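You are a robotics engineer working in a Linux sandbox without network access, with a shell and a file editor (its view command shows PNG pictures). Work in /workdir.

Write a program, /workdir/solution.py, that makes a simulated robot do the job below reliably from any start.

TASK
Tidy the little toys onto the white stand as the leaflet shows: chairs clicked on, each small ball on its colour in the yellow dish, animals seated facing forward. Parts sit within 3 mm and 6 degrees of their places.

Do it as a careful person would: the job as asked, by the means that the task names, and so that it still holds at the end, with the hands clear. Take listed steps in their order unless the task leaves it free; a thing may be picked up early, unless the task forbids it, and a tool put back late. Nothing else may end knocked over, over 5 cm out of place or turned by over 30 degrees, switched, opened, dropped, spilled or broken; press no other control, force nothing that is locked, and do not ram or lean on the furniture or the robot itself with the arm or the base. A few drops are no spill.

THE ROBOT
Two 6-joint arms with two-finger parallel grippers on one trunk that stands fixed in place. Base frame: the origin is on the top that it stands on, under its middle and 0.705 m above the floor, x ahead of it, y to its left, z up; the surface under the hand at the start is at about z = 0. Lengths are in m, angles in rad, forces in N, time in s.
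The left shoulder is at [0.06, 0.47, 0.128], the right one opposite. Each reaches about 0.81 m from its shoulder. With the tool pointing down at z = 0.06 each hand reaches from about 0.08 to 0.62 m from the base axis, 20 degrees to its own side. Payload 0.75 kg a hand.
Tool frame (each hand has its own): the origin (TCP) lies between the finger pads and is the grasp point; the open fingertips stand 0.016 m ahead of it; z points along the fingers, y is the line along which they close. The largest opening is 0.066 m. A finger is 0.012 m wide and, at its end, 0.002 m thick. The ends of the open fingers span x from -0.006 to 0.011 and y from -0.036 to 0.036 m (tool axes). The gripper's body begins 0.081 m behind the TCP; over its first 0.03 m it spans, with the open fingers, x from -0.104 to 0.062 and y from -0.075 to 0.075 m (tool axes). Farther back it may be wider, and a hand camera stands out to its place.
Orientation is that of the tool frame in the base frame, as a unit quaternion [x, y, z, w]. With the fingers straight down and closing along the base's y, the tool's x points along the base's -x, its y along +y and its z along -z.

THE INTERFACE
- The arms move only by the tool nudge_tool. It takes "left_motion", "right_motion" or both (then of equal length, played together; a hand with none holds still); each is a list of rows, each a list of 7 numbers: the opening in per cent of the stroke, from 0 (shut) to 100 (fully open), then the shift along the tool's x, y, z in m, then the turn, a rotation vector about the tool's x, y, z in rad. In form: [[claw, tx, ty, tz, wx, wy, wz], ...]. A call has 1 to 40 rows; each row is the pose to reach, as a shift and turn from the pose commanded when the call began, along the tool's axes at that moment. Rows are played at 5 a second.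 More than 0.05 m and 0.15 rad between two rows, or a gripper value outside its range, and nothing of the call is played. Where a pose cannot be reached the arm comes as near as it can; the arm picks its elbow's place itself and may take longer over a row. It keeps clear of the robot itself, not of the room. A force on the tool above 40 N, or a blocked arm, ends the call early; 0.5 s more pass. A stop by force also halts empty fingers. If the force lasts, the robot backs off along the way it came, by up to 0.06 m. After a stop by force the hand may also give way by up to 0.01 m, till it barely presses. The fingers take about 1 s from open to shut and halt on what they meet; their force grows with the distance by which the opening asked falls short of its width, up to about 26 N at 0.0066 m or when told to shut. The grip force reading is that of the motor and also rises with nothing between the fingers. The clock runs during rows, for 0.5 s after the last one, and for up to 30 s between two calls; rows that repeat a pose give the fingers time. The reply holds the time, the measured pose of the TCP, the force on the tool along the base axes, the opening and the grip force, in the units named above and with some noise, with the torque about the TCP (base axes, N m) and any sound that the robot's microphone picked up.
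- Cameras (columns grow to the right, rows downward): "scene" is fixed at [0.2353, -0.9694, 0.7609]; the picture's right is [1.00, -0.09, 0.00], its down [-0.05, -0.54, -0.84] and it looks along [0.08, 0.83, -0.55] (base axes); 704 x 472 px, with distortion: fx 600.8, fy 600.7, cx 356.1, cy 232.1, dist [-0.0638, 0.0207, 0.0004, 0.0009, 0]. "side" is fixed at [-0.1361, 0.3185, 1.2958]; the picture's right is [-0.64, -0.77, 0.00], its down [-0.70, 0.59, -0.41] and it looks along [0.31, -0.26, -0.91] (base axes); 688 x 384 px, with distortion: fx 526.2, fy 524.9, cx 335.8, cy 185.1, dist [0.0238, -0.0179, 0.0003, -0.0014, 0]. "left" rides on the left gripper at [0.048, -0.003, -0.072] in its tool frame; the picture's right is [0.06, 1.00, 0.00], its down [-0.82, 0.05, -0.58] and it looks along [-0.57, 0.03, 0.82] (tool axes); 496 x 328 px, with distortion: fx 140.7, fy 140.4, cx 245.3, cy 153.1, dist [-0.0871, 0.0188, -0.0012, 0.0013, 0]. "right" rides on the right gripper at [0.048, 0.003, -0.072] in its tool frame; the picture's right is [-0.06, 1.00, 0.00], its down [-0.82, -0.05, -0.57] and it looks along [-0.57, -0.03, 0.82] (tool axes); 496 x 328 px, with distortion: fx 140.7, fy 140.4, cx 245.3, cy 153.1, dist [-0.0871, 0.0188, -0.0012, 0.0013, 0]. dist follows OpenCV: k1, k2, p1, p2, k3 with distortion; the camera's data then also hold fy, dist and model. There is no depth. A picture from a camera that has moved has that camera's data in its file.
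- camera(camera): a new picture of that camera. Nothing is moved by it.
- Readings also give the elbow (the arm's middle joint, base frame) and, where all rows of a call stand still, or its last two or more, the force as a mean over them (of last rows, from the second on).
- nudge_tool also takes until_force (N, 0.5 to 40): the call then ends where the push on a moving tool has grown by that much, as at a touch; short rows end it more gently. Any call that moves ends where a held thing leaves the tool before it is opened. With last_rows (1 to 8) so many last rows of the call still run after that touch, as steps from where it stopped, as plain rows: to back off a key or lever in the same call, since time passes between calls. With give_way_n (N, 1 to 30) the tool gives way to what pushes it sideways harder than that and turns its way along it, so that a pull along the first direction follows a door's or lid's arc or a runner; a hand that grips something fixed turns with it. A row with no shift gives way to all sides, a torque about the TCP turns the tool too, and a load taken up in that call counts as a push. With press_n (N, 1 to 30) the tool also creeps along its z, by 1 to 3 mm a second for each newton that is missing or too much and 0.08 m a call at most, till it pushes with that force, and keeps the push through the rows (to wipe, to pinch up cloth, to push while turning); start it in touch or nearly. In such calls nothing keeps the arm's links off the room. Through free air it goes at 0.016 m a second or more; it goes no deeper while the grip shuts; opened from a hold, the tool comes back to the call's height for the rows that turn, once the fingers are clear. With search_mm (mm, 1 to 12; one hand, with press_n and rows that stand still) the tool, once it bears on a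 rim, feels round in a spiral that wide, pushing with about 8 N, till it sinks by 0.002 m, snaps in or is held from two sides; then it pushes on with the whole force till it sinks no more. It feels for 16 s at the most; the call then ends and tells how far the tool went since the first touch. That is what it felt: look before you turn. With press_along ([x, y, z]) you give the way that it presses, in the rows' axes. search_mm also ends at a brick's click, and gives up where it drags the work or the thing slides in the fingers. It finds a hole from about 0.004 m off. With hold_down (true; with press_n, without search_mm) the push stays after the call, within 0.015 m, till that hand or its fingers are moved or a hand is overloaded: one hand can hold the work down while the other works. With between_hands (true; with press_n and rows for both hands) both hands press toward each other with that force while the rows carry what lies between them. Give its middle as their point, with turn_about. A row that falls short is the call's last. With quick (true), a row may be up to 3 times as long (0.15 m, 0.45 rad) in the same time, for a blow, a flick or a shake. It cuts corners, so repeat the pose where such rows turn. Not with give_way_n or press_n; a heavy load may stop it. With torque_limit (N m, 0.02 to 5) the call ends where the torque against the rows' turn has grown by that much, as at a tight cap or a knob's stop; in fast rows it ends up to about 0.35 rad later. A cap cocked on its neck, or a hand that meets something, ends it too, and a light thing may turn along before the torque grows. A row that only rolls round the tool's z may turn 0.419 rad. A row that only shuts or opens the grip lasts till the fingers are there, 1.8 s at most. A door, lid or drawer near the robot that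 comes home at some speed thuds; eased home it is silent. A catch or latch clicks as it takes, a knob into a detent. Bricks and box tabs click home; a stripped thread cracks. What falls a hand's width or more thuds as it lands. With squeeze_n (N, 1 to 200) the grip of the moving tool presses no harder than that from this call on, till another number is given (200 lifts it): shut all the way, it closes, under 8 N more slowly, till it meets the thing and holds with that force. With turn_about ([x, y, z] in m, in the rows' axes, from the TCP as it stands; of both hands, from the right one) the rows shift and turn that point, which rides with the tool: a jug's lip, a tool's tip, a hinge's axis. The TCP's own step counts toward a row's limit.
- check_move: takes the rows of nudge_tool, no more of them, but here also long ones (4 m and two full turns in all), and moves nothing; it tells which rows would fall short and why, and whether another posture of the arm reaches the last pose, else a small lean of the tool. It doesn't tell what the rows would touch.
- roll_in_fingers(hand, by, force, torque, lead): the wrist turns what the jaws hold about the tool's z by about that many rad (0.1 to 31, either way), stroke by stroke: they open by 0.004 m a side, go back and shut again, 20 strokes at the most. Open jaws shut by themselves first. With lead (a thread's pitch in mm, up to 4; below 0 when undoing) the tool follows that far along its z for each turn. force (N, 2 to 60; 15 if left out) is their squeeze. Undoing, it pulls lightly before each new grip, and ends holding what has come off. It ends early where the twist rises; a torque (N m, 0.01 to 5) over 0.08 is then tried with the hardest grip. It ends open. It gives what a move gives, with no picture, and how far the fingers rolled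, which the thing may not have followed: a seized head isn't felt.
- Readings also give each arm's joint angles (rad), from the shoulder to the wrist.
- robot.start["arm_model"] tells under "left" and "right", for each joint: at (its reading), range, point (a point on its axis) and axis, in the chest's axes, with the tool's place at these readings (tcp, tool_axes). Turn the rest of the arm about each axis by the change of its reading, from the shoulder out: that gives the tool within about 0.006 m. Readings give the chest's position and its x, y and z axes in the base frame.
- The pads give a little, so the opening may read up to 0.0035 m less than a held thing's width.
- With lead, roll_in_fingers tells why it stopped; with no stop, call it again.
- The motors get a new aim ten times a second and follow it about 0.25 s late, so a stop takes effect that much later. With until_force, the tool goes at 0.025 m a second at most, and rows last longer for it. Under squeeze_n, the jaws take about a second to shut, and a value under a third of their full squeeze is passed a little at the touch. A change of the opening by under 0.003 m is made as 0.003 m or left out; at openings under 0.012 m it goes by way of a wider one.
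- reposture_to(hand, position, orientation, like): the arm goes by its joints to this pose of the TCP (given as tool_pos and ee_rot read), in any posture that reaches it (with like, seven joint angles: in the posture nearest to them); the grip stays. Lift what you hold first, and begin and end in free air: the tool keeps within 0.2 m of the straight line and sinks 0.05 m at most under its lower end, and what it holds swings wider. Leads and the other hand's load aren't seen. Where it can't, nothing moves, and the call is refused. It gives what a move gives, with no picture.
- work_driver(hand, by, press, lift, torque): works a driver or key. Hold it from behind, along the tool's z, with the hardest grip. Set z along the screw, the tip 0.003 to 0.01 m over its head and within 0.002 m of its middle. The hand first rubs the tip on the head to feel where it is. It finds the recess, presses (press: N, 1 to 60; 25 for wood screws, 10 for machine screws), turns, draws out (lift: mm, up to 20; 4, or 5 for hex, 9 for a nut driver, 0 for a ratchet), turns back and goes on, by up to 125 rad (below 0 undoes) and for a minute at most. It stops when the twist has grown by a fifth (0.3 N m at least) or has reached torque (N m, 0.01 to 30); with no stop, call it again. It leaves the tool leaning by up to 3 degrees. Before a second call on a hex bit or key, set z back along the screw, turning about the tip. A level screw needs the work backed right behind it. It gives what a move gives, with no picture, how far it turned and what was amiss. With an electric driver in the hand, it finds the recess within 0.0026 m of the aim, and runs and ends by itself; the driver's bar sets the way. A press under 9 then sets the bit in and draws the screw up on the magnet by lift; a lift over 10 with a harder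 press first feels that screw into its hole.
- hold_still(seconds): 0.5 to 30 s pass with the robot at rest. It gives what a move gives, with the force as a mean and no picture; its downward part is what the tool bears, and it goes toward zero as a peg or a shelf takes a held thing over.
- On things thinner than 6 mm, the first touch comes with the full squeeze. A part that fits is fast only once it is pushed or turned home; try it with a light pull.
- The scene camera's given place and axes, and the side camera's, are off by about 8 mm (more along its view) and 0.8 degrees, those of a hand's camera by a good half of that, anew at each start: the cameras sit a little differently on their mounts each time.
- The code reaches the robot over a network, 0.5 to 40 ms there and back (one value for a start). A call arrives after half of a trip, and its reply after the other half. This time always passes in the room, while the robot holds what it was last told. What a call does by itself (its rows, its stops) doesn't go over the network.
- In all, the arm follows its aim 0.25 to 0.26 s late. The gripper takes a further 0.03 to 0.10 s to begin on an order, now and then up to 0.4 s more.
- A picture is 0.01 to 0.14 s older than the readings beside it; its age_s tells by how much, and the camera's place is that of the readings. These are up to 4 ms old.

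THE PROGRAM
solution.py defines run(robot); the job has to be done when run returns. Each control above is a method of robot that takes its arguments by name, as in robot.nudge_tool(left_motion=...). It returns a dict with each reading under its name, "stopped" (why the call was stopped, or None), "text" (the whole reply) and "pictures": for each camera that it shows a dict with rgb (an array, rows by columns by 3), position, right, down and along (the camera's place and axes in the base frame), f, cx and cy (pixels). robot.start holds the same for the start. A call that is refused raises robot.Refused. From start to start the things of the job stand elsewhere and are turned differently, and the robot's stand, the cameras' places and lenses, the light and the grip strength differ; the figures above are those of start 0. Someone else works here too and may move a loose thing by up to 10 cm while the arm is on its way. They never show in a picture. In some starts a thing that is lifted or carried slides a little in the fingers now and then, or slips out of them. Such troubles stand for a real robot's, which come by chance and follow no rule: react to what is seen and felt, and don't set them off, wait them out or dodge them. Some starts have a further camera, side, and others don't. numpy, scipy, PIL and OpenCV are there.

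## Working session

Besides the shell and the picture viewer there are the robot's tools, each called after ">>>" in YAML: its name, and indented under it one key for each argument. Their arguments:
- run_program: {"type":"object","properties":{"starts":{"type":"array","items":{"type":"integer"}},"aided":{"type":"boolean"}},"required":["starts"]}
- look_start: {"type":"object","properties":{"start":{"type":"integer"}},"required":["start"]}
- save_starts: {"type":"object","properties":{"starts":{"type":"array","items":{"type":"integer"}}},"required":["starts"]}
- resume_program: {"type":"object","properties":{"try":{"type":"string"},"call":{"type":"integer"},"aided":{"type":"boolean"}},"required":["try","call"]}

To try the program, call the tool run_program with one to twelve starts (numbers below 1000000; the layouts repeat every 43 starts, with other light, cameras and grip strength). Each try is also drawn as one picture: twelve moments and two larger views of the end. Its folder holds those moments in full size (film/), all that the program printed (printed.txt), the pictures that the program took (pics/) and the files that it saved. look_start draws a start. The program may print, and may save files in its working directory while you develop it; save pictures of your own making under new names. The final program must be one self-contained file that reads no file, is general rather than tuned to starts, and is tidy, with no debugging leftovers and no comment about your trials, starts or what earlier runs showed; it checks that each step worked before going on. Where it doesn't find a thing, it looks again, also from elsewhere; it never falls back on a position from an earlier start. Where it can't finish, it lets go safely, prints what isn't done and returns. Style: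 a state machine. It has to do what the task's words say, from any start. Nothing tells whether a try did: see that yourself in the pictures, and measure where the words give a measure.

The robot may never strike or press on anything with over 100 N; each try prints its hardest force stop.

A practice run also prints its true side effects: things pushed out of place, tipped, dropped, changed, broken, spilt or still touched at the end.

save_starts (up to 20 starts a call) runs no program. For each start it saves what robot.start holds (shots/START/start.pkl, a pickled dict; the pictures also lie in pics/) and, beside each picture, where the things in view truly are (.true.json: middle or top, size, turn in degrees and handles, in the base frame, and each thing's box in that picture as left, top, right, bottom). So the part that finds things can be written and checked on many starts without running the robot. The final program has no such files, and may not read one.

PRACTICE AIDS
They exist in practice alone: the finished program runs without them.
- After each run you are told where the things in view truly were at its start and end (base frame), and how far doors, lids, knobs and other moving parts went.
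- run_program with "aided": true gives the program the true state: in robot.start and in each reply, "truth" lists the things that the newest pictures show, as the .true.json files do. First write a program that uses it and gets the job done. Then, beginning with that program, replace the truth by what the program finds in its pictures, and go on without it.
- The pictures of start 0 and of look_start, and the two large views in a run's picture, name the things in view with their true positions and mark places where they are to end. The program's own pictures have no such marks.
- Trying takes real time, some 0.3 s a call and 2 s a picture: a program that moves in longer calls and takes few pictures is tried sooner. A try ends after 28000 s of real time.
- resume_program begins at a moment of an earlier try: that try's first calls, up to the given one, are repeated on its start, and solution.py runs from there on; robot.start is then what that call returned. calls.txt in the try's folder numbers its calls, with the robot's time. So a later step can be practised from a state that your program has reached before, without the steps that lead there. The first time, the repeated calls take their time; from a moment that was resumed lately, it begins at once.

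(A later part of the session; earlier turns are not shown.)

```bash
cd /workdir && cat src/d_vision.py src/d_zsearch.py
```

```text
# ---------------------------------------------------------------- pictures

FAR = 9.0


def chromaticity(rgb):
    total = rgb.sum(-1) + 3.0
    return (rgb[..., 0] - rgb[..., 1]) / total, ((rgb[..., 0] + rgb[..., 1]) / 2 - rgb[..., 2]) / total, total / 3


def colour_fit(name, a, b, blur=0.0):
    """Density of a colour at the chromaticity (a, b)."""
    a0, b0, a1, b1, width = COLOURS[name]
    length = np.hypot(a1 - a0, b1 - b0)
    along = np.clip(((a - a0) * (a1 - a0) + (b - b0) * (b1 - b0)) / length ** 2, 0, 1)
    variance = width ** 2 + blur ** 2
    miss = ((a - a0 - along * (a1 - a0)) ** 2 + (b - b0 - along * (b1 - b0)) ** 2) / variance
    return (1 + miss / 8) ** -5 / (6.3 * variance + 2.5 * np.sqrt(variance) * length)


def white_balanced(rgb):
    """The picture with the gains that bring its whites and its wood to their known colours."""
    sample = cv2.resize(rgb, (62, 41), interpolation=cv2.INTER_AREA).reshape(-1, 3)
    sample = sample[sample.sum(1) > np.percentile(sample.sum(1), 45)]
    red, blue = [grid.ravel() for grid in np.meshgrid(np.linspace(-0.2, 0.14, 18), np.linspace(-0.16, 0.3, 24))]
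    gains = np.exp(np.c_[red, 0 * red, blue]).astype(np.float32)
    a, b, _ = chromaticity(sample[None] * gains[:, None])
    score = np.log(colour_fit("white", a, b + 0.01) + colour_fit("wood", a, b) + 5).mean(1)
    return rgb * gains[np.argmax(score - 2 * red ** 2 - 2 * (blue - 0.05) ** 2)]


class View:
    """A picture with its lens, the camera's pose and the chance of each colour at each pixel."""

    def __init__(self, picture):
        rgb = white_balanced(picture["rgb"].astype(np.float32))
        self.size = np.array(rgb.shape[1::-1])
        self.focal = np.array([picture["f"], picture.get("fy", picture["f"])])
        self.centre = np.array([picture["cx"], picture["cy"]])
        self.dist = np.array(picture.get("dist", np.zeros(5)), float)
        axes = Rotation.from_matrix(np.c_[picture["right"], picture["down"], picture["along"]]).as_matrix()
        self.frame = pose(picture["position"], axes)
        self.riders = []  # what rides with the camera: shapes and their poses in its frame
        a, b, level = chromaticity(cv2.GaussianBlur(rgb, (0, 0), 0.6))
        bright = np.percentile(level, 97)
        self.ycc = cv2.cvtColor(rgb / bright, cv2.COLOR_RGB2YCrCb) * np.float32([1, 2.2, 2.2])
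        chance = np.stack([colour_fit(name, a, b, 0.7 / level) for name in COLOURS], -1)
        dark = 1 / (1 + np.exp(np.clip((level / bright - 0.27) / 0.04, -30, 30)))
        black = chance[..., :2].sum(-1) * dark
        chance[..., :2] *= 1 - dark[..., None]
        chance = np.dstack([chance, black, np.full_like(black, 0.3)])
        self.chance = (chance / chance.sum(-1, keepdims=True)).astype(np.float32)

    def reduced(self, scale):
        """The same view with fewer pixels, if the scale is under one."""
        if scale > 0.95:
            return self
        view = copy.copy(self)
        view.ycc, view.chance = [cv2.resize(cv2.GaussianBlur(layers, (0, 0), 0.5 * np.sqrt(scale ** -2 - 1)), None,
                                            fx=scale, fy=scale) for layers in (self.ycc, self.chance)]
        view.size = np.array(view.ycc.shape[1::-1])
        view.focal, view.centre = self.focal * scale, (self.centre + 0.5) * scale - 0.5
        return view

    def _distort(self, xy):
        k1, k2, p1, p2, k3 = self.dist
        x, y = xy[..., 0], xy[..., 1]
        r2 = x * x + y * y
        gain = 1 + r2 * (k1 + r2 * (k2 + r2 * k3))
        return np.stack([x * gain + 2 * p1 * x * y + p2 * (r2 + 2 * x * x),
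                         y * gain + p1 * (r2 + 2 * y * y) + 2 * p2 * x * y], -1)

    def project(self, points):
        local = (points - self.frame[:3, 3]) @ self.frame[:3, :3]
        limit = 1.3 * self.size.max() / self.focal[0] / 2
        xy = np.clip(local[..., :2] / np.maximum(local[..., 2:], 1e-4), -limit, limit)
        return self._distort(xy) * self.focal + self.centre

    def rays(self, pixels):
        seen = (np.asarray(pixels, float) - self.centre) / self.focal
        xy = seen.copy()
        for _ in range(8):
            xy += 0.9 * (seen - self._distort(xy))
        return unit(np.c_[xy, np.ones(len(xy))]) @ self.frame[:3, :3].T

    def inside(self, pixels, margin=3):
        return ((pixels > margin) & (pixels < self.size - 1 - margin)).all(-1)

    def trace(self, pixels, things):
        """Depth, face, colour and number of the thing (shape and pose) that each pixel shows."""
        rays, count = self.rays(pixels), len(pixels)
        depth, face = np.full(count, np.inf), np.full(count, -1)
        colour, owner = np.full(count, ANY), np.full(count, -1)
        for index, (shape, frame) in enumerate([*things, *[(shape, self.frame @ at) for shape, at in self.riders]]):
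            far, part = shape.cast(apply(inverse(frame), self.frame[:3, 3]), rays @ frame[:3, :3])
            hit = far < depth
            depth[hit], face[hit], owner[hit] = far[hit], part[hit], index
            colour[hit] = shape.colours[part[hit] // FACES]
        return depth, face, colour, owner

    def depths(self, things, veiled=BLACK):
        """A coarse picture of the distance to the things, a little widened; zero on the hand and the veiled colour."""
        columns, rows = np.meshgrid(*[np.arange(1, size, 3) for size in self.size])
        depth, _, colour, _ = self.trace(np.c_[columns.ravel(), rows.ravel()], things)
        depth = np.where(np.isin(colour, (BLACK, veiled)), 0, np.minimum(depth, FAR)).reshape(rows.shape)
        depth[rows > 0.65 * self.size[1]] = 0
        return cv2.resize(cv2.erode(depth, np.ones((3, 3))), tuple(self.size), interpolation=cv2.INTER_NEAREST)

    def nearest(self, pixels):
        """Rows and columns of the nearest pixels."""
        return tuple(np.moveaxis(np.clip(np.rint(pixels), 0, self.size - 1).astype(int), -1, 0)[::-1])

    def chance_of(self, colours, pixels):
        """Chance of the given colours at the nearest pixels; zero for 'any'."""
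        return self.chance[(*self.nearest(pixels), colours)] * (colours != ANY)

    def shows(self, point):
        """Whether the point is in the picture and not behind the hand."""
        pixel = self.project(point[None])
        return bool(self.inside(pixel, 6)[0] and pixel[0, 1] < 0.6 * self.size[1] and self.trace(pixel, [])[3][0] < 0)


class Outline:
    """The visible edges of a shape in a view, with the colours to be expected on both sides."""

    def __init__(self, view, shape, frame, others=()):
        self.view = view
        eye = view.frame[:3, 3]
        bevelled, self.tangents, self.weight, self.points = shape.contour(apply(inverse(frame), eye))
        self.index = np.arange(len(self.points))
        pixels, normals = self.place(frame)
        steps = np.minimum(norm(np.diff(pixels, axis=0, prepend=pixels[:1]), axis=1), 1.5)
        keep = (np.diff(np.cumsum(steps) // 1.5, prepend=0) > 0) & view.inside(pixels)
        pixels, normals = pixels[keep], normals[keep]
        self._keep(keep)
        probes = pixels + np.array([-1.8, -0.5, 0.5, 1.8])[:, None, None] * normals
        depth, face, colour, owner = [column.reshape(4, -1) for column in
                                      view.trace(probes.reshape(-1, 2), [(shape, frame), *others])]
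        distance = norm(apply(frame, self.points) - eye, axis=1)
        slack = 0.7 * MM + 1.2 * distance / view.focal[0]
        with np.errstate(invalid="ignore"):
            step = (face[1] != face[2]) | (owner[1] != owner[2]) | (abs(depth[1] - depth[2]) > 2 * slack)
        own = ((owner[1:3] == 0) & (abs(depth[1:3] - distance) < 6 * slack)).any(0)
        covered = ((owner > 0) & (depth < distance - 2 * slack)).any(0)
        visible = step & own & ~covered & (depth[1:3].max(0) > distance - slack)
        self.colours = colour[1:3]
        self.weight = self.weight * np.where((colour[0] == colour[1]) & (colour[2] == colour[3]), 1, 0.4)
        self.colours = self.colours[:, visible]
        self._keep(visible)
        self.points = bevelled[self.index]

    def _keep(self, keep):
        self.points, self.tangents = self.points[keep], self.tangents[keep]
        self.weight, self.index = self.weight[keep], self.index[keep]

    def place(self, frame):
        pixels = self.view.project(apply(frame, self.points))
        along = unit(self.view.project(apply(frame, self.points + 1e-4 * self.tangents)) - pixels)
        return pixels, along[:, ::-1] * [1, -1]

    def measure(self, frame, reach):
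        """Looks along each normal for the edge: its pixel, the normal and the trust in it."""
        view, (pixels, normals) = self.view, self.place(frame)
        steps = np.arange(-reach - 3, reach + 3.1, 0.5)
        track = pixels[:, None] + steps[:, None] * normals[:, None]
        aside = 0.8 * normals[:, None, ::-1] * [1, -1]
        profile = sum(cv2.remap(view.ycc, (track + k * aside).astype(np.float32), None, cv2.INTER_CUBIC,
                                borderMode=cv2.BORDER_REPLICATE) for k in (-1, 0, 1)) / 3
        first, second = [view.chance_of(colour[:, None], track) for colour in self.colours]
        side = first - second
        side = side[:, :-2] + side[:, 1:-1] + side[:, 2:]
        drop = (side[:, 1:-9] - side[:, 9:-1]) / 3
        slope = profile[:, 2:] - profile[:, :-2]
        jump = unit(profile[:, 2:-2][:, 6:] - profile[:, 2:-2][:, :-6])[:, 1:-1]
        before, here, after = [(slope[:, k:k + jump.shape[1]] * jump).sum(-1) for k in (4, 5, 6)]
        steps = steps[6:-6]
        contrast = here / (profile[:, 6:-6, 0] + 0.15)
        known = (drop > 0.3) & (self.colours[0] != self.colours[1])[:, None]
        plain = (abs(steps) <= 1.5) & (reach <= 2.5) & (drop > -0.3) & (contrast > 0.035)
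        score = np.sqrt(np.maximum(contrast, 0)) * np.exp(-(steps / reach) ** 2 / 1.5)
        score *= ((here >= before) & (here > after)) * np.where(known, 0.5 + drop, 0.2 * plain)
        rows, best = np.arange(len(pixels)), score.argmax(1)
        before, here, after = before[rows, best], here[rows, best], after[rows, best]
        shift = steps[best] + np.clip(0.25 * (before - after) / (before - 2 * here + after - 1e-9), -0.3, 0.3)
        trust = (score[rows, best] > 0) * np.where(known[rows, best], 1, 0.35)
        return pixels + shift[:, None] * normals, normals, trust * np.minimum(1, contrast[rows, best] / 0.12)


class Fit:
    """A shape's pose fitted to its edges in one or more views, and how well it agrees with them."""

    def __init__(self, views, shape, start, prior, others=(), reaches=(6, 4, 2.5, 2, 2), expected=None):
        self.frame, self.information = start, np.zeros((6, 6))
        self.count = self.support = 0.0
        expected = start if expected is None else expected
        for reach in reaches:
            outlines = [Outline(view, shape, self.frame, others) for view in views]
            outlines = [outline for outline in outlines if len(outline.points) > 3]
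            if not outlines:
                self.count = self.support = 0.0
                return
            marks = [outline.measure(self.frame, reach) for outline in outlines]
            weight = np.concatenate([outline.weight * mark[2] for outline, mark in zip(outlines, marks)])
            for scale in (reach / 2, reach / 3, reach / 4, reach / 4):
                rows = [self._rows(outline, *mark[:2]) for outline, mark in zip(outlines, marks)]
                miss, slopes = [np.concatenate(column) for column in zip(*rows)]
                robust = weight / (1 + (miss / scale) ** 2 / 2) ** 2
                self.information = (slopes.T * robust) @ slopes / max(1.0, scale) ** 2
                pull = slopes.T @ (robust * miss) / max(1.0, scale) ** 2 - prior @ offset(self.frame, expected)
                self.frame = moved(self.frame, np.linalg.solve(self.information + prior, pull))
        clear = np.concatenate([outline.weight * (outline.colours[0] != outline.colours[1]) for outline in outlines])
        self.count = robust.sum()
        self.support = (clear * (weight > 0) / (1 + (miss / 0.7) ** 4)).sum() / (clear.sum() + 3)

    def _rows(self, outline, marks, normals):
        points = apply(self.frame, outline.points)
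        pixels = outline.view.project(points)
        slope = np.stack([((outline.view.project(points + 1e-5 * axis) - pixels) * normals).sum(1) / 1e-5
                          for axis in np.eye(3)], 1)
        return ((marks - pixels) * normals).sum(1), np.c_[slope, np.cross(points - self.frame[:3, 3], slope)]


# ---------------------------------------------------------------- finding things

SHOULDER = (0.06, 0.47)


class Grid:
    """Cells over the table top, with those that the robot stands on and those that it can work at."""

    def __init__(self, pitch):
        self.pitch, self.corner = pitch, np.array([-0.12, -0.64])
        self.shape = (int(0.84 / pitch), int(1.28 / pitch))
        self.xy = np.stack(np.indices(self.shape), -1) * pitch + self.corner
        ahead, aside = self.xy[..., 0], abs(self.xy[..., 1])
        from_shoulder = np.hypot(ahead - SHOULDER[0], aside - SHOULDER[1])
        self.robot = (np.hypot(ahead, aside) < 45 * MM) | (from_shoulder < 75 * MM)
        self.workable = (from_shoulder > 0.11) & (from_shoulder < 0.74) & (ahead > 0) & (aside < 0.58) & ~self.robot

    def points(self, height):
        return np.dstack([self.xy, np.full(self.shape, height)]).reshape(-1, 3)

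    def cells(self, points):
        index = np.clip(np.rint((points[..., :2] - self.corner) / self.pitch), 0, np.subtract(self.shape, 1))
        return tuple(np.moveaxis(index.astype(int), -1, 0))

    def disc(self, radius):
        return cv2.getStructuringElement(cv2.MORPH_ELLIPSE, (2 * round(radius / self.pitch) + 1,) * 2)


COARSE, FINE = Grid(5 * MM), Grid(2.5 * MM)
ANY_HEIGHT = np.arange(18, 100, 12) * MM


def patches_of(thing, views, others, count, heights):
    """Where, at one of the heights, the views agree on a patch of the thing's colour and size; the likeliest first."""
    points, seen, hits = np.array([COARSE.points(height) for height in heights]), 0, 0
    for view in views:
        pixels, far = view.project(points), norm(points - view.frame[:3, 3], axis=-1)
        open_to_sight = view.inside(pixels) * (view.depths(others, thing.colour)[view.nearest(pixels)] > far - thing.width)
        weight = open_to_sight * (1 - view.chance_of(BLACK, pixels)) / far ** 2
        seen, hits = seen + weight, hits + weight * view.chance_of(thing.colour, pixels)
    inner, outer = COARSE.disc(thing.width), COARSE.disc(2 * thing.width)
    shares = [cv2.morphologyEx(share, cv2.MORPH_CLOSE, COARSE.disc(thing.width / 3))
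              for share in (hits / (seen + 0.5)).reshape(-1, *COARSE.shape)]
    scores = np.array([cv2.filter2D(share, -1, inner / inner.sum()) - 0.6 * cv2.filter2D(share, -1, outer / outer.sum())
                       for share in shares])
    score = scores.max(0) * COARSE.workable
    peaks = np.flatnonzero((score == cv2.dilate(score, inner)) & (score > 0.12))
    peaks = peaks[np.argsort(-score.ravel()[peaks])][:count]
    return points[scores.argmax(0).ravel()[peaks], peaks]


class Surroundings:
    """The pixels around a place in several views, to tell how well a thing's colours agree with them."""

    def __init__(self, thing, views, centre, radius, others):
        self.thing, self.samples = thing, []
        across = np.stack(np.meshgrid(*[np.linspace(-radius, radius, 44)] * 2), -1)
        telling = np.setdiff1d(thing.shape.colours, [COLOUR["wood"], BLACK, ANY])
        for view in views:
            sight = unit(centre - view.frame[:3, 3])
            first = unit(np.cross(sight, view.frame[:3, 1]))
            pixels = view.project(centre + across @ [first, np.cross(sight, first)])
            taken = (norm(across, axis=-1) <= radius) & view.inside(pixels) & (pixels[..., 1] < 0.65 * view.size[1])
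            pixels = pixels[taken]
            depth, _, colour, _ = view.trace(pixels, others)
            chance = view.chance[view.nearest(pixels)]
            stray = (chance[:, telling] * (colour[:, None] != telling)).sum(1) * (colour != BLACK)
            self.samples.append((view.frame[:3, 3], view.rays(pixels), taken, depth, chance @ KIN, stray))

    def agreement(self, frame):
        """Overlap of the expected and the seen colours, on the thing and just around it, from 0 to 1."""
        shape, common, total = self.thing.shape, 0.0, 10.0
        for eye, rays, taken, other_depth, chance, stray in self.samples:
            depth, face = shape.cast(apply(inverse(frame), eye), rays @ frame[:3, :3])
            own, colour = depth < other_depth, shape.colours[face // FACES]
            expected = chance[np.arange(len(rays)), colour]
            common += np.where(colour >= BLACK, 1 - chance[:, self.thing.colour] / 2, expected)[own].sum()
            cover = np.zeros(taken.shape, np.uint8)
            cover[taken] = own
            total += own.sum() + stray[cv2.dilate(cover, COARSE.disc(10 * MM))[taken] > own].sum()
        return common / total


def best_fit(thing, views, others, start, prior, reaches=(6, 4, 2.5, 2), faith=0.0):
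    """The thing fitted near the start, at its likeliest turn about its own axis; faith favours the start's turn."""
    centre, fits = apply(start, thing.patch), []
    around = Surroundings(thing, views, centre, thing.reach + 5 * MM, others)
    views = [view.reduced(norm(view.frame[:3, 3] - centre) / view.focal[0] / thing.grain) for view in views]

    def add(frame, reaches):
        fit = Fit(views, thing.shape, frame, prior + thing.steady, others, reaches)
        fit.score = around.agreement(fit.frame) * fit.support
        fit.merit = fit.score * fit.count ** 0.4 * (1 + faith / (1 + (norm(offset(fit.frame, start)[3:]) / (6 * DEG)) ** 2))
        fits.append(fit)
        return max(fits, key=lambda fit: fit.merit)

    if faith:
        add(start, (2.5, 2, 2))
    best = add(start, reaches)
    for _ in range(3):
        starts = best.frame @ pose(thing.patch, yaw=thing.yaws) @ pose(-thing.patch)
        for frame in starts[np.argsort([-around.agreement(frame) for frame in starts])[:3]]:
            if not any(is_near(frame, fit.frame, np.inf, 5) for fit in fits):
                best = add(frame, reaches)
    return best


def nearest_views(views, place):
    return sorted([view for view in views if view.shows(place)], key=lambda view: norm(view.frame[:3, 3] - place))[:4]


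def upright_fits(thing, views, others, prior, reaches=(6, 4, 2.5, 2)):
    """Fits of the thing, standing on the table, wherever the views show a patch like it."""
    return [best_fit(thing, near, others, pose(place - thing.patch), prior, reaches)
            for place in patches_of(thing, views, others, 6, [thing.resting + thing.patch[2]])
            if (near := nearest_views(views, place))]


def tumbled_fit(thing, views, others, place):
    """The thing fitted around the place, whichever way up it lies: the likeliest poses climb by random steps."""
    around, chance = Surroundings(thing, views, place, thing.reach + 12 * MM, others), np.random.default_rng(0)
    frames, origin, stride = pose(place, yaw=thing.yaws), pose(-thing.patch), deviations(5, 7, 0, 0)
    if thing.turns > 1:
        frames = np.vstack([frames, pose(place, Rotation.from_quat(chance.normal(size=(300, 4))).as_matrix())])
        stride = deviations(5, 7, 14, 14)
    scores = np.array([around.agreement(frame @ origin) for frame in frames])
    for count, size in ((24, 1.0), (16, 0.7), (10, 0.5), (6, 0.3)):
        best = np.argsort(-scores)[:count]
        frames, scores = frames[best], scores[best]
        for _ in range(20):
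            trials = moved(frames, chance.normal(size=(len(frames), 6)) * size * stride)
            gains = np.array([around.agreement(frame @ origin) for frame in trials]) - scores
            frames[gains > 0], scores = trials[gains > 0], scores + np.maximum(gains, 0)
    return likeliest([best_fit(thing, views, others, frame @ origin, spread(8, 8, 15, 15)) for frame in frames])


def tumbled_fits(thing, views, others, count):
    """Fits of the thing, lying anyhow and on anything, wherever the views show a patch like it."""
    return [tumbled_fit(thing, near, others, place) for place in patches_of(thing, views, others, count, ANY_HEIGHT)
            if (near := nearest_views(views, place))]


def likeliest(fits, least=0.0):
    """The fit with the best score, or None if none exceeds the least one."""
    return max([fit for fit in fits if fit.score >= least], key=lambda fit: fit.score, default=None)
```

```bash
cd /workdir && cat src/e_arm.py src/f_hand.py src/g_terrain.py src/h_parts.py
```

```text
# ---------------------------------------------------------------- arms

class Chain:
    """Kinematics of an arm. Joints: heading, shoulder, elbow, forearm roll, wrist pitch, wrist roll."""

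    def __init__(self, start, side):
        model = start["arm_model"][side]
        _, shoulder, _, elbow, _, wrist, _ = np.array(model["point"])
        self.shoulder = shoulder + start["chest position"]
        self.upper, self.fore, self.hand = norm(elbow - shoulder), norm(wrist - elbow), norm(model["tcp"] - wrist)
        ahead = np.cross(model["axis"][1], UP)
        self.crook = np.arctan2((elbow - shoulder) @ ahead, (elbow - shoulder)[2]) - model["at"][1]
        self.low, self.high = np.array(model["range"])[[0, 1, 3, 4, 5, 6]].T

    def forward(self, joints):
        heading, shoulder, elbow, forearm, pitch, roll = np.moveaxis(joints, -1, 0)
        upper = about(2, heading) @ about(1, shoulder + self.crook)
        fore = about(2, heading) @ about(1, shoulder + elbow)
        tool = fore @ about(2, forearm) @ about(1, pitch) @ about(2, roll)
        return pose(self.shoulder + self.upper * upper[..., 2] + self.fore * fore[..., 2] + self.hand * tool[..., 2], tool)

    def backward(self, frames, least_bend=0.0):
        """The joints for tool poses; the elbow keeps its least bend for those out of reach."""
        wrist = frames[..., :3, 3] - self.hand * frames[..., :3, 2] - self.shoulder
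        heading, far = np.arctan2(wrist[..., 1], wrist[..., 0]), norm(wrist, axis=-1)
        bend = np.arccos(np.clip((far ** 2 - self.upper ** 2 - self.fore ** 2) / (2 * self.upper * self.fore), -1, 1))
        bend = np.maximum(bend, least_bend)
        upper = np.arccos(wrist[..., 2] / far) - np.arctan2(self.fore * np.sin(bend),
                                                            self.upper + self.fore * np.cos(bend))
        rest = np.swapaxes(about(2, heading) @ about(1, upper + bend), -1, -2) @ frames[..., :3, :3]
        return np.stack([heading, upper - self.crook, bend + self.crook, np.arctan2(rest[..., 1, 2], rest[..., 0, 2]),
                         np.arccos(np.clip(rest[..., 2, 2], -1, 1)), np.arctan2(rest[..., 2, 1], -rest[..., 2, 0])], -1)

    def slopes(self, joints):
        """How each joint shifts and turns the tool."""
        frames = self.forward(joints + np.vstack([np.zeros(6), 1e-5 * np.eye(6)]))
        return offset(frames[1:], frames[0]).T / 1e-5

    def within_reach(self, joints):
        return np.clip(joints, self.low + 0.02, self.high - 0.02)

    def room(self, joints):
        """The least angle by which the joints stay inside their working ranges, and the elbow over the table."""
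        low = np.maximum(self.low, [-np.pi, -np.pi, self.crook + 0.3, -1.5, 0.3, -np.pi])
        high = np.minimum(self.high, [np.pi, np.pi, np.pi, 1.5, np.pi, np.pi])
        outward = np.sin(joints[..., 1] + self.crook) * np.sin(joints[..., 0]) * np.sign(self.shoulder[1])
        return np.minimum(np.minimum(joints - low, high - joints).min(-1), 2 * (0.33 - outward))


class Stopped(Exception):
    """A move ended early."""


class Arm:
    """An arm with its calibration, moved so that its joints' friction is made up for."""

    FRICTION = np.array([2.5, 20.0, 6.5, 2.0, 4.0, 3.5]) * 1e-3
    STROKE = 66 * MM

    def __init__(self, robot, side):
        self.robot, self.side, self.chain = robot, side, Chain(robot.start, side)
        self.bias = np.zeros(6)
        self.correct(np.zeros(18))
        self.opening, self.heard, self.adrift = self.STROKE, "", False
        self.read(robot.start)
        self.command = self.reading

    def correct(self, errors):
        """Takes on errors of the joints' readings, of the arm's foot and of the tool's place on the wrist."""
        self.offsets = errors[:6]
        self.base, self.trim = moved(np.eye(4), errors[6:].reshape(2, 6))

    def read(self, reply):
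        self.reply, self.gap = reply, reply[self.side + "_finger_gap"]
        self.heard += str(reply.get("heard", ""))
        self.force = np.array(reply[self.side + "_ft_force"])
        self.reading = pose(reply[self.side + "_tool_pos"], Rotation.from_quat(reply[self.side + "_ee_rot"]).as_matrix())
        self.joints = self.chain.backward(self.reading)

    @property
    def tool(self):
        return self.tool_at(self.joints)

    def tool_at(self, joints):
        return self.base @ self.chain.forward(joints + self.offsets) @ self.trim

    def joints_for(self, frames, least_bend=0.0):
        return wrap(self.chain.backward(inverse(self.base) @ frames @ inverse(self.trim), least_bend) - self.offsets)

    def nudge(self, steps, **options):
        rows = [[100 * self.opening / self.STROKE, *map(float, step)] for step in steps]
        self.read(self.robot.nudge_tool(**{self.side + "_motion": rows}, **options))

    def send(self, commands):
        """Plays joint commands as rows of tool poses, in as many rows and calls as their limits ask for."""
        frames = [self.command]
        for frame in self.chain.forward(np.array(commands)):
            last, step = frames[-1], offset(frame, frames[-1])
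            count = int(max(norm(step[:3]) / 0.048, norm(step[3:]) / 0.145)) + 1
            frames += [moved(last, step * (index + 1) / count) for index in range(count)]
        frames = np.array(frames[1:])
        while len(frames):
            rows = []
            for step in inverse(self.command) @ frames[:40]:
                if norm(turn_of(step)) > 2.8 or abs(turn_of(step)[:2]).max() > 1.4:
                    break
                rows.append(offset(step, np.eye(4)))
            self.nudge(rows)
            self.command, frames = frames[len(rows) - 1], frames[len(rows):]
            if self.reply["stopped"] or "out of reach" in self.reply["text"] or not is_near(self.reading, self.command, 70, 10):
                self.command, self.adrift = self.reading, True
                raise Stopped

    def follow(self, path, gain=0.8):
        """Moves through a list of joint angles, takes the strain off the joints and learns their sag by the gain."""
        if self.adrift:
            self.anchor()
        sense, turning, commands = np.zeros(6), self.joints, []
        path = self.chain.within_reach(path)
        for joints in path:
            sense = np.where(abs(joints - turning) > 0.7e-3, np.sign(joints - turning), sense)
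            turning = np.where((joints - turning) * sense > 0, joints, turning)
            commands.append(joints + self.bias + sense * self.FRICTION)
        self.send(commands + [commands[-1]] * 2 + [path[-1] + self.bias])
        self.bias = np.clip(self.bias + np.where(sense, gain, gain > 0) * (path[-1] - self.joints), -0.03, 0.03)

    def paced(self, path, pace=0.03):
        """The path in even rows, easing in and out."""
        steps = offset(self.tool_at(path[1:]), self.tool_at(path[:-1]))
        rows = np.r_[0, np.cumsum(np.maximum(norm(steps[:, :3], axis=1) / pace, norm(steps[:, 3:], axis=1) / 0.105) + 1e-9)]
        count = int(1.3 * rows[-1]) + 1
        share = np.arange(1, count + 1) / count
        share -= 0.25 * np.sin(2 * np.pi * share) / (2 * np.pi)
        return np.array([np.interp(share * rows[-1], rows, joint) for joint in path.T]).T

    def go(self, target, pace=0.03):
        """Moves along the straight line to a tool pose nearby."""
        line = moved(self.tool, np.linspace(0, 1, 9)[:, None] * offset(target, self.tool))
        self.follow(self.paced(self.joints_for(line), pace))

    def settle(self, target, level, height, tries):
        """Whether the TCP gets onto the target; the last millimetres are left to the shoulder and the wrist."""
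        for left in range(tries, -1, -1):
            miss = offset(target, self.tool)
            there = norm(miss[:2]) < level and abs(miss[2]) < height and norm(miss[3:5]) < 1.5 * DEG > 2 * abs(miss[5])
            if there or not left:
                return there
            if norm(miss[:3]) > 5 * MM or norm(miss[3:5]) > 1.3 * DEG:
                self.go(target, 0.01)
                continue
            weight = np.array([1, 1, 0.6, 0.02, 0.02, 0.05])
            slopes = self.chain.slopes(self.joints + self.offsets)[:, [1, 3, 4, 5]]
            step = np.zeros(6)
            step[[1, 3, 4, 5]] = np.linalg.lstsq(slopes * weight[:, None], miss * weight, rcond=None)[0]
            self.follow([self.joints + step * (abs(step) > [0, 1.5e-3, 0, 1e-3, 1e-3, 6e-3])], 0.4)

    def push(self, target):
        """Moves slowly toward a pose that something may bar."""
        self.follow(self.paced(self.joints_for(np.array([self.tool, target])), 0.003), 0)

    def grip(self, opening, rows=7):
        """Stops pushing where the tool is, and moves the fingers."""
        self.opening = opening
        self.send([self.joints + self.bias] * rows)

    def feel(self):
        """Presses straight down, feeling about for the hole that its load is to sink into."""
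        self.nudge(np.zeros((2, 6)), press_n=10, search_mm=3, press_along=(-self.tool[2, :3]).tolist())
        self.command = self.reading

    def anchor(self):
        """Makes the commanded pose known again after a stop."""
        place, facing, joints = [self.reply[self.side + key] for key in ("_tool_pos", "_ee_rot", "_joint angles")]
        with contextlib.suppress(self.robot.Refused):
            reply = self.robot.reposture_to(hand=self.side, position=place, orientation=facing, like=joints)
            self.command, self.adrift = self.reading, False
            self.read(reply)


DOWN = np.diag([-1.0, 1.0, -1.0])


def hand_balls(opening):
    """Balls (centre and radius, in the tool's frame) that cover the hand."""
    tips = np.array([(8.6, 0, 16.5), (8.6, 2, 16.5), (-1.4, 0, 16.5), (-1.4, 2, 16.5)])
    roots = np.array([(26, 4, -44), (24, 27, -39), (-28, 7, -56), (-28, 25, -56)])
    finger = np.linspace(tips, roots, 7).reshape(-1, 3) + (0, opening / MM / 2, 0)
    body = [(0, y, -111, 30) for y in (-45, -15, 15, 45)] + [(48, 0, -86, 18), (45, 0, -112, 20), (-45, 0, -120, 25),
                                                           (-80, 0, -116, 28), (0, 0, -150, 42), (0, 0, -200, 45)]
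    return np.vstack([np.c_[np.vstack([finger, finger * (1, -1, 1)]), np.zeros(2 * len(finger))], body]) * MM


class Hand(Arm):
    """An arm with the camera on its gripper."""

    def __init__(self, robot, side):
        super().__init__(robot, side)
        self.load = self.held = None  # the part in the fingers, and its pose in the tool's frame
        view, fingers = View(robot.start["pictures"][side]), finger_shape(self.gap)
        view.frame = inverse(self.reading) @ view.frame
        fits = [Fit([view], fingers, pose(9 * MM * (np.array(shift) - 1)), spread(5, 5, 0.3, 0.3),
                    reaches=(14, 10, 6, 4, 2.5, 2), expected=np.eye(4)) for shift in np.ndindex(3, 3, 3)]
        self.mount = inverse(max(fits, key=lambda fit: fit.count).frame) @ view.frame

    def balls(self):
        if self.load is None:
            return hand_balls(self.opening)
        points = apply(self.held, self.load.points)
        return np.vstack([hand_balls(self.gap), np.c_[points, np.zeros(len(points))]])

    def view_of(self, reply):
        view = View(reply["pictures"][self.side])
        view.hand, view.joints = self, self.joints
        view.riders.append((finger_shape(self.gap), inverse(self.mount)))
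        return self.placed(view)

    def placed(self, view):
        view.tool = self.tool_at(view.joints)
        view.frame = view.tool @ self.mount
        return view

    def look(self):
        view = self.view_of(self.robot.camera(camera=self.side))
        if self.load is not None:
            self.load.frame = view.tool @ self.held
        return view

    def viewpoints(self, point, ranges, leans):
        """Tool poses, all around, from which the camera sees the point clear of the fingers."""
        bearing, lean, yaw, far = [values.ravel() for values in np.meshgrid(
            np.arange(12) * 30 * DEG, np.multiply(leans, DEG), np.arange(12) * 30 * DEG, ranges)]
        rotation = about(2, bearing) @ about(1, lean) @ about(2, yaw - bearing) @ DOWN
        return pose(point, rotation) @ pose(-self.mount[:3, 3] - far[:, None] * unit(UP - 0.12 * AHEAD))


class Calibration:
    """Estimates the errors of both arms, with the stand's place, from sightings of the stand."""

    DEVIATIONS = np.r_[np.array([0.5, 0.5, 0.5, 5, 5, 5]) * DEG, deviations(3, 3, 0.2, 0.6), deviations(1.2, 1.2, 0.3, 0.1)]

    def __init__(self, hands):
        self.hands, self.sightings = hands, {hand: [] for hand in hands}
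        self.stand, self.misses = None, np.zeros(0)

    def add(self, view, fit):
        doubt = 0.3 * np.linalg.inv(fit.information + spread(30, 30, 10, 10)) + np.diag(deviations(0.15, 0.15, 0.07, 0.07) ** 2)
        self.sightings[view.hand].append((view.joints, inverse(view.tool) @ fit.frame, np.linalg.inv(np.linalg.cholesky(doubt))))
        if self.stand is None:
            self.stand = pose(fit.frame[:3, 3] * (1, 1, 0), yaw=yaw_of(fit.frame))
            self.unknowns = np.r_[np.zeros(36), self.stand[:2, 3] / MM, yaw_of(fit.frame) / DEG]

    def is_sound(self):
        """Whether both hands have seen the stand often enough, and always at the same place."""
        return min(map(len, self.sightings.values())) >= 4 and np.percentile(norm(self.misses, axis=1), 85) < 15

    def _residuals(self, unknowns):
        self.stand, misses = pose((*unknowns[36:38] * MM, 0), yaw=unknowns[38] * DEG), []
        for hand, errors in zip(self.hands, unknowns[:36].reshape(2, 18)):
            hand.correct(errors * self.DEVIATIONS)
            if self.sightings[hand]:
                joints, seen, weights = map(np.array, zip(*self.sightings[hand]))
                misses.append((weights @ offset(hand.tool_at(joints) @ seen, self.stand)[..., None])[..., 0])
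        self.misses = np.vstack(misses)
        return np.r_[self.misses.ravel(), unknowns[:36]]

    def solve(self):
        self.unknowns = least_squares(self._residuals, self.unknowns, loss="soft_l1", f_scale=2, max_nfev=40).x
        self._residuals(self.unknowns)


# ---------------------------------------------------------------- keeping clear

def unexplored_ground():
    """Heights to reckon with before the table has been seen; more of them far from the robot."""
    return np.where(FINE.robot, 0.4, 0.14 + np.maximum(FINE.xy[..., 0] - 0.45, 0))


def explored_ground(views, things):
    """Heights to reckon with, with mounds where the views show neither table nor things; and where it is smooth."""
    points, plain, strange, rough, seen = FINE.points(8 * MM), 0, 0.5, 5.0, 5.0
    for view in views:
        pixels, far = view.project(points), norm(points - view.frame[:3, 3], axis=1)
        table = (view.chance[..., COLOUR["wood"]] + view.chance[..., BLACK])[view.nearest(pixels)]
        depth, weight = view.depths(things)[view.nearest(pixels)], view.inside(pixels) / far ** 4
        plain = plain + weight * np.where(depth == FAR, table, 0.1 * (depth > 0.12))
        strange = strange + weight * (depth == FAR) * (1 - table)
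        sharp, soft = [cv2.GaussianBlur(view.ycc[..., 0], (0, 0), blur)[view.nearest(pixels)] for blur in (0.8, 2.5)]
        rough = rough + weight * (depth == FAR) * abs(sharp - soft) / (soft + 0.02)
        seen = seen + weight * (depth == FAR)
    taken = (strange > plain).reshape(FINE.shape).astype(np.uint8)
    taken = cv2.morphologyEx(cv2.morphologyEx(taken, cv2.MORPH_OPEN, FINE.disc(5 * MM)), cv2.MORPH_CLOSE, FINE.disc(12 * MM))
    inward = cv2.distanceTransform(taken, cv2.DIST_L2, 5) * FINE.pitch
    heights = np.where(inward > 0, np.minimum(15 * MM + 2.2 * inward, unexplored_ground() + 0.06), 5 * MM)
    smooth = cv2.blur((rough / seen).reshape(FINE.shape), (3, 3)) < 0.06
    return np.where(FINE.robot, 0.4, heights), smooth & (inward == 0)


class Terrain:
    """Everything on the table as columns, between walls to both sides, with the distance to them from any point."""

    LEVEL, TOP = 4 * MM, 0.26

    def __init__(self, heights, things, walls):
        heights, self.walls = heights.copy(), walls
        for shape, frame in things:
            middle = apply(frame, shape.middle)
            near = norm(FINE.xy - middle[:2], axis=-1) < shape.radius
            eye = middle * (1, 1, 0) + FAR * UP
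            rays = unit(np.c_[FINE.xy[near], np.full(near.sum(), middle[2])] - eye)
            depth, _ = shape.cast(apply(inverse(frame), eye), rays @ frame[:3, :3])
            heights[near] = np.maximum(heights[near], FAR + depth * rays[:, 2])
        self.heights, layers = heights, [np.zeros(FINE.shape, np.float32)]
        for level in np.arange(self.LEVEL, self.TOP, self.LEVEL):
            aside = cv2.distanceTransform((heights < level).astype(np.uint8), cv2.DIST_L2, 5)
            layers.append(np.minimum(np.maximum(np.minimum(aside, 200) - 0.5, 0) * FINE.pitch, layers[-1] + self.LEVEL))
        self.layers = np.array(layers, np.float32)

    def distance(self, points):
        level = np.clip(points[..., 2] / self.LEVEL, 0, len(self.layers) - 1).astype(int)
        cells = FINE.cells(points)
        return np.min([self.layers[(level, *cells)] + np.maximum(points[..., 2] - self.TOP, 0) + self.LEVEL / 2,
                       points[..., 2] - self.heights[cells], self.walls - abs(points[..., 1])], 0)

    def clearance(self, frames, balls):
        """The least distance of the balls that ride with each of the frames."""
        return (self.distance(apply(frames, balls[:, :3])) - balls[:, 3]).min(-1)


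def route(hand, goal, terrain, balls, margin=20 * MM):
    """Joint angles up, across and down to the goal pose, at the least height that keeps the margin."""
    start, choices = hand.tool, []
    for level in max(start[2, 3], goal[2, 3]) + np.arange(0, 0.24, 0.015):
        rise, fall = [hand.joints_for(shifted(end, np.linspace(0, max(level - end[2, 3], 0), 8)[:, None] * UP), 0.35)
                      for end in (start, goal)]
        across = np.linspace(*hand.chain.within_reach([rise[-1], fall[-1]]), 40)
        path = hand.chain.within_reach(np.vstack([hand.joints, rise[1:], across, fall[:0:-1], hand.joints_for(goal)]))
        clear = terrain.clearance(hand.tool_at(path), balls)
        wanted = np.minimum(np.repeat([clear[0], margin, clear[-1]], [8, 40, 8]), margin)
        choices.append((norm(np.maximum(wanted - clear, 0)) + 0.03 * level, path))
    return min(choices, key=lambda choice: choice[0])[1]


# ---------------------------------------------------------------- the parts

PAD = np.array([3.6, 0, 16.5]) * MM  # between the middles of the fingertips' ends


class Thing:
    """Something to be found by a patch of its colour."""

    patch = np.zeros(3)  # the middle of that patch
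    width = 0.0          # its radius
    resting = 3 * MM     # the usual height of the origin
    turns = 24           # headings worth trying in a search
    grain = 0.1 * MM     # the finest detail that its model has right
    steady = 0.0         # keeps a fit from turning where a turn doesn't show

    def __init__(self, name, shape, colour):
        self.name, self.shape, self.colour, self.frame = name, shape, COLOUR[colour], None
        self.yaws = np.arange(self.turns) * 2 * np.pi / self.turns
        self.reach = norm(self.patch - shape.middle) + 1.15 * shape.radius


class Stand(Thing):
    """The stand, with the given parts on their seats."""

    patch, width, resting, turns = np.array([*DISH_PEG, STAND_TOP]) * MM, 30 * MM, 0.0, 36

    def __init__(self, parts=()):
        super().__init__("stand", Assembly(stand_shape(), [(part.shape, part.seat[:3, 3]) for part in parts]), "yellow")
        self.width = max([self.width, *[part.width for part in parts]])


class Part(Thing):
    """Something to be gripped and put on its seat, a pose on the stand."""

    pinch = np.zeros(3)  # the point that the fingers close on
    depth = 0.0          # how far the fingertips reach past it
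    sink = 0.0           # how much deeper they may go once they are lined up
    gap = opening = 0.0  # between the fingers: holding it, and on the way to it
    rise = 50 * MM       # from the grip to where the fingertips are well above it
    peg = 0.0            # the height of the peg that it goes on
    crosswise = 0.0      # the cost of a grip from front to back
    play = 2.0           # how far from its seat it may be seen (mm)

    def __init__(self, name, shape, colour, seat, base=None):
        super().__init__(name, shape, colour)
        self.seat, self.base = pose(np.array(seat) * MM), base
        self.seated, self.tries = False, 0
        heading, lean = [values.ravel() * DEG for values in np.meshgrid(np.arange(0, 360, 10), np.arange(-48, 49, 6))]
        self.grips = pose(self.pinch, about(2, heading) @ about(1, lean) @ DOWN) @ pose(self.depth * UP - PAD)
        self.grip_costs = self.crosswise * np.cos(heading) ** 4
        self.points = shape.points[ConvexHull(shape.points).vertices]


class Chair(Part):
    patch, width = 20 * MM * UP, 28 * MM
    pinch, crosswise = 13 * MM * UP, 0.1
    gap, opening, peg = 55 * MM, 66 * MM, 10.7 * MM

    def __init__(self, colour):
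        super().__init__(colour + " chair", chair_shape(colour), colour, (*CHAIR_PEGS[colour], STAND_TOP))


class Dish(Part):
    patch, width = 10 * MM * UP, 60 * MM
    pinch, sink, gap, opening, rise, peg = 8 * MM * UP, 1.5 * MM, 26 * MM, 37 * MM, 40 * MM, 15.3 * MM

    def __init__(self):
        super().__init__("dish", dish_shape(), "yellow", (*DISH_PEG, STAND_TOP))


class Ball(Part):
    width, resting, turns, grain, steady = 22 * MM, 27 * MM, 1, 2.4 * MM, spread(1e3, 1e3, 1e-3, 1e-3)
    depth, gap, opening = 9 * MM, 43 * MM, 60 * MM

    def __init__(self, colour, dish):
        seat = (*np.add(DISH_PEG, CUPS[colour]), STAND_TOP + BALL_SEAT)
        super().__init__(colour + " ball", ball_shape(colour), colour, seat, dish)


class Animal(Part):
    patch, width = np.array([0, 3, 35]) * MM, 20 * MM
    pinch, depth, crosswise, play = np.array([0, 3.2, 53.3]) * MM, 9 * MM, 0.6, 1.4
    gap, opening, rise = 34 * MM, 56 * MM, 62 * MM

    def __init__(self, name, fur, features, chair):
        seat = chair.seat[:3, 3] / MM + (0, -3.75, SEAT_TOP)
        super().__init__(name, animal_shape(fur, features), fur, seat, chair)


def leaflet_parts():
    """The parts in the leaflet's order."""
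    blue, red, dish = Chair("blue"), Chair("red"), Dish()
    return [blue, red, dish, *[Ball(colour, dish) for colour in CUPS],
            Animal("rabbit", "white", RABBIT, blue), Animal("bear", "brown", BEAR, red)]


def awkwardness(hand, frames, terrain, part, margin=1.0):
    """The cost of tool poses at a part: infinite where they are out of reach or touch something, by the margin."""
    room = np.minimum(*[hand.chain.room(hand.joints_for(shifted(frames, UP * lift))) for lift in (0, part.rise)])
    clear = terrain.clearance(frames, hand_balls(part.opening))
    lean, slant = np.pi - tilt_of(frames), abs(frames[..., 2, 1])
    cost = lean ** 2 + 3 * slant + 0.04 / np.clip(room, 0.01, 0.4) + 2 * MM / np.clip(clear, 1e-4, 15 * MM)
    fine = (room > 0.04 * margin) & (clear > (4 * margin - 2) * MM) & (lean < (66 - 10 * margin) * DEG)
    return np.where(fine & (slant < 0.5 - 0.15 * margin), cost, np.inf)
```

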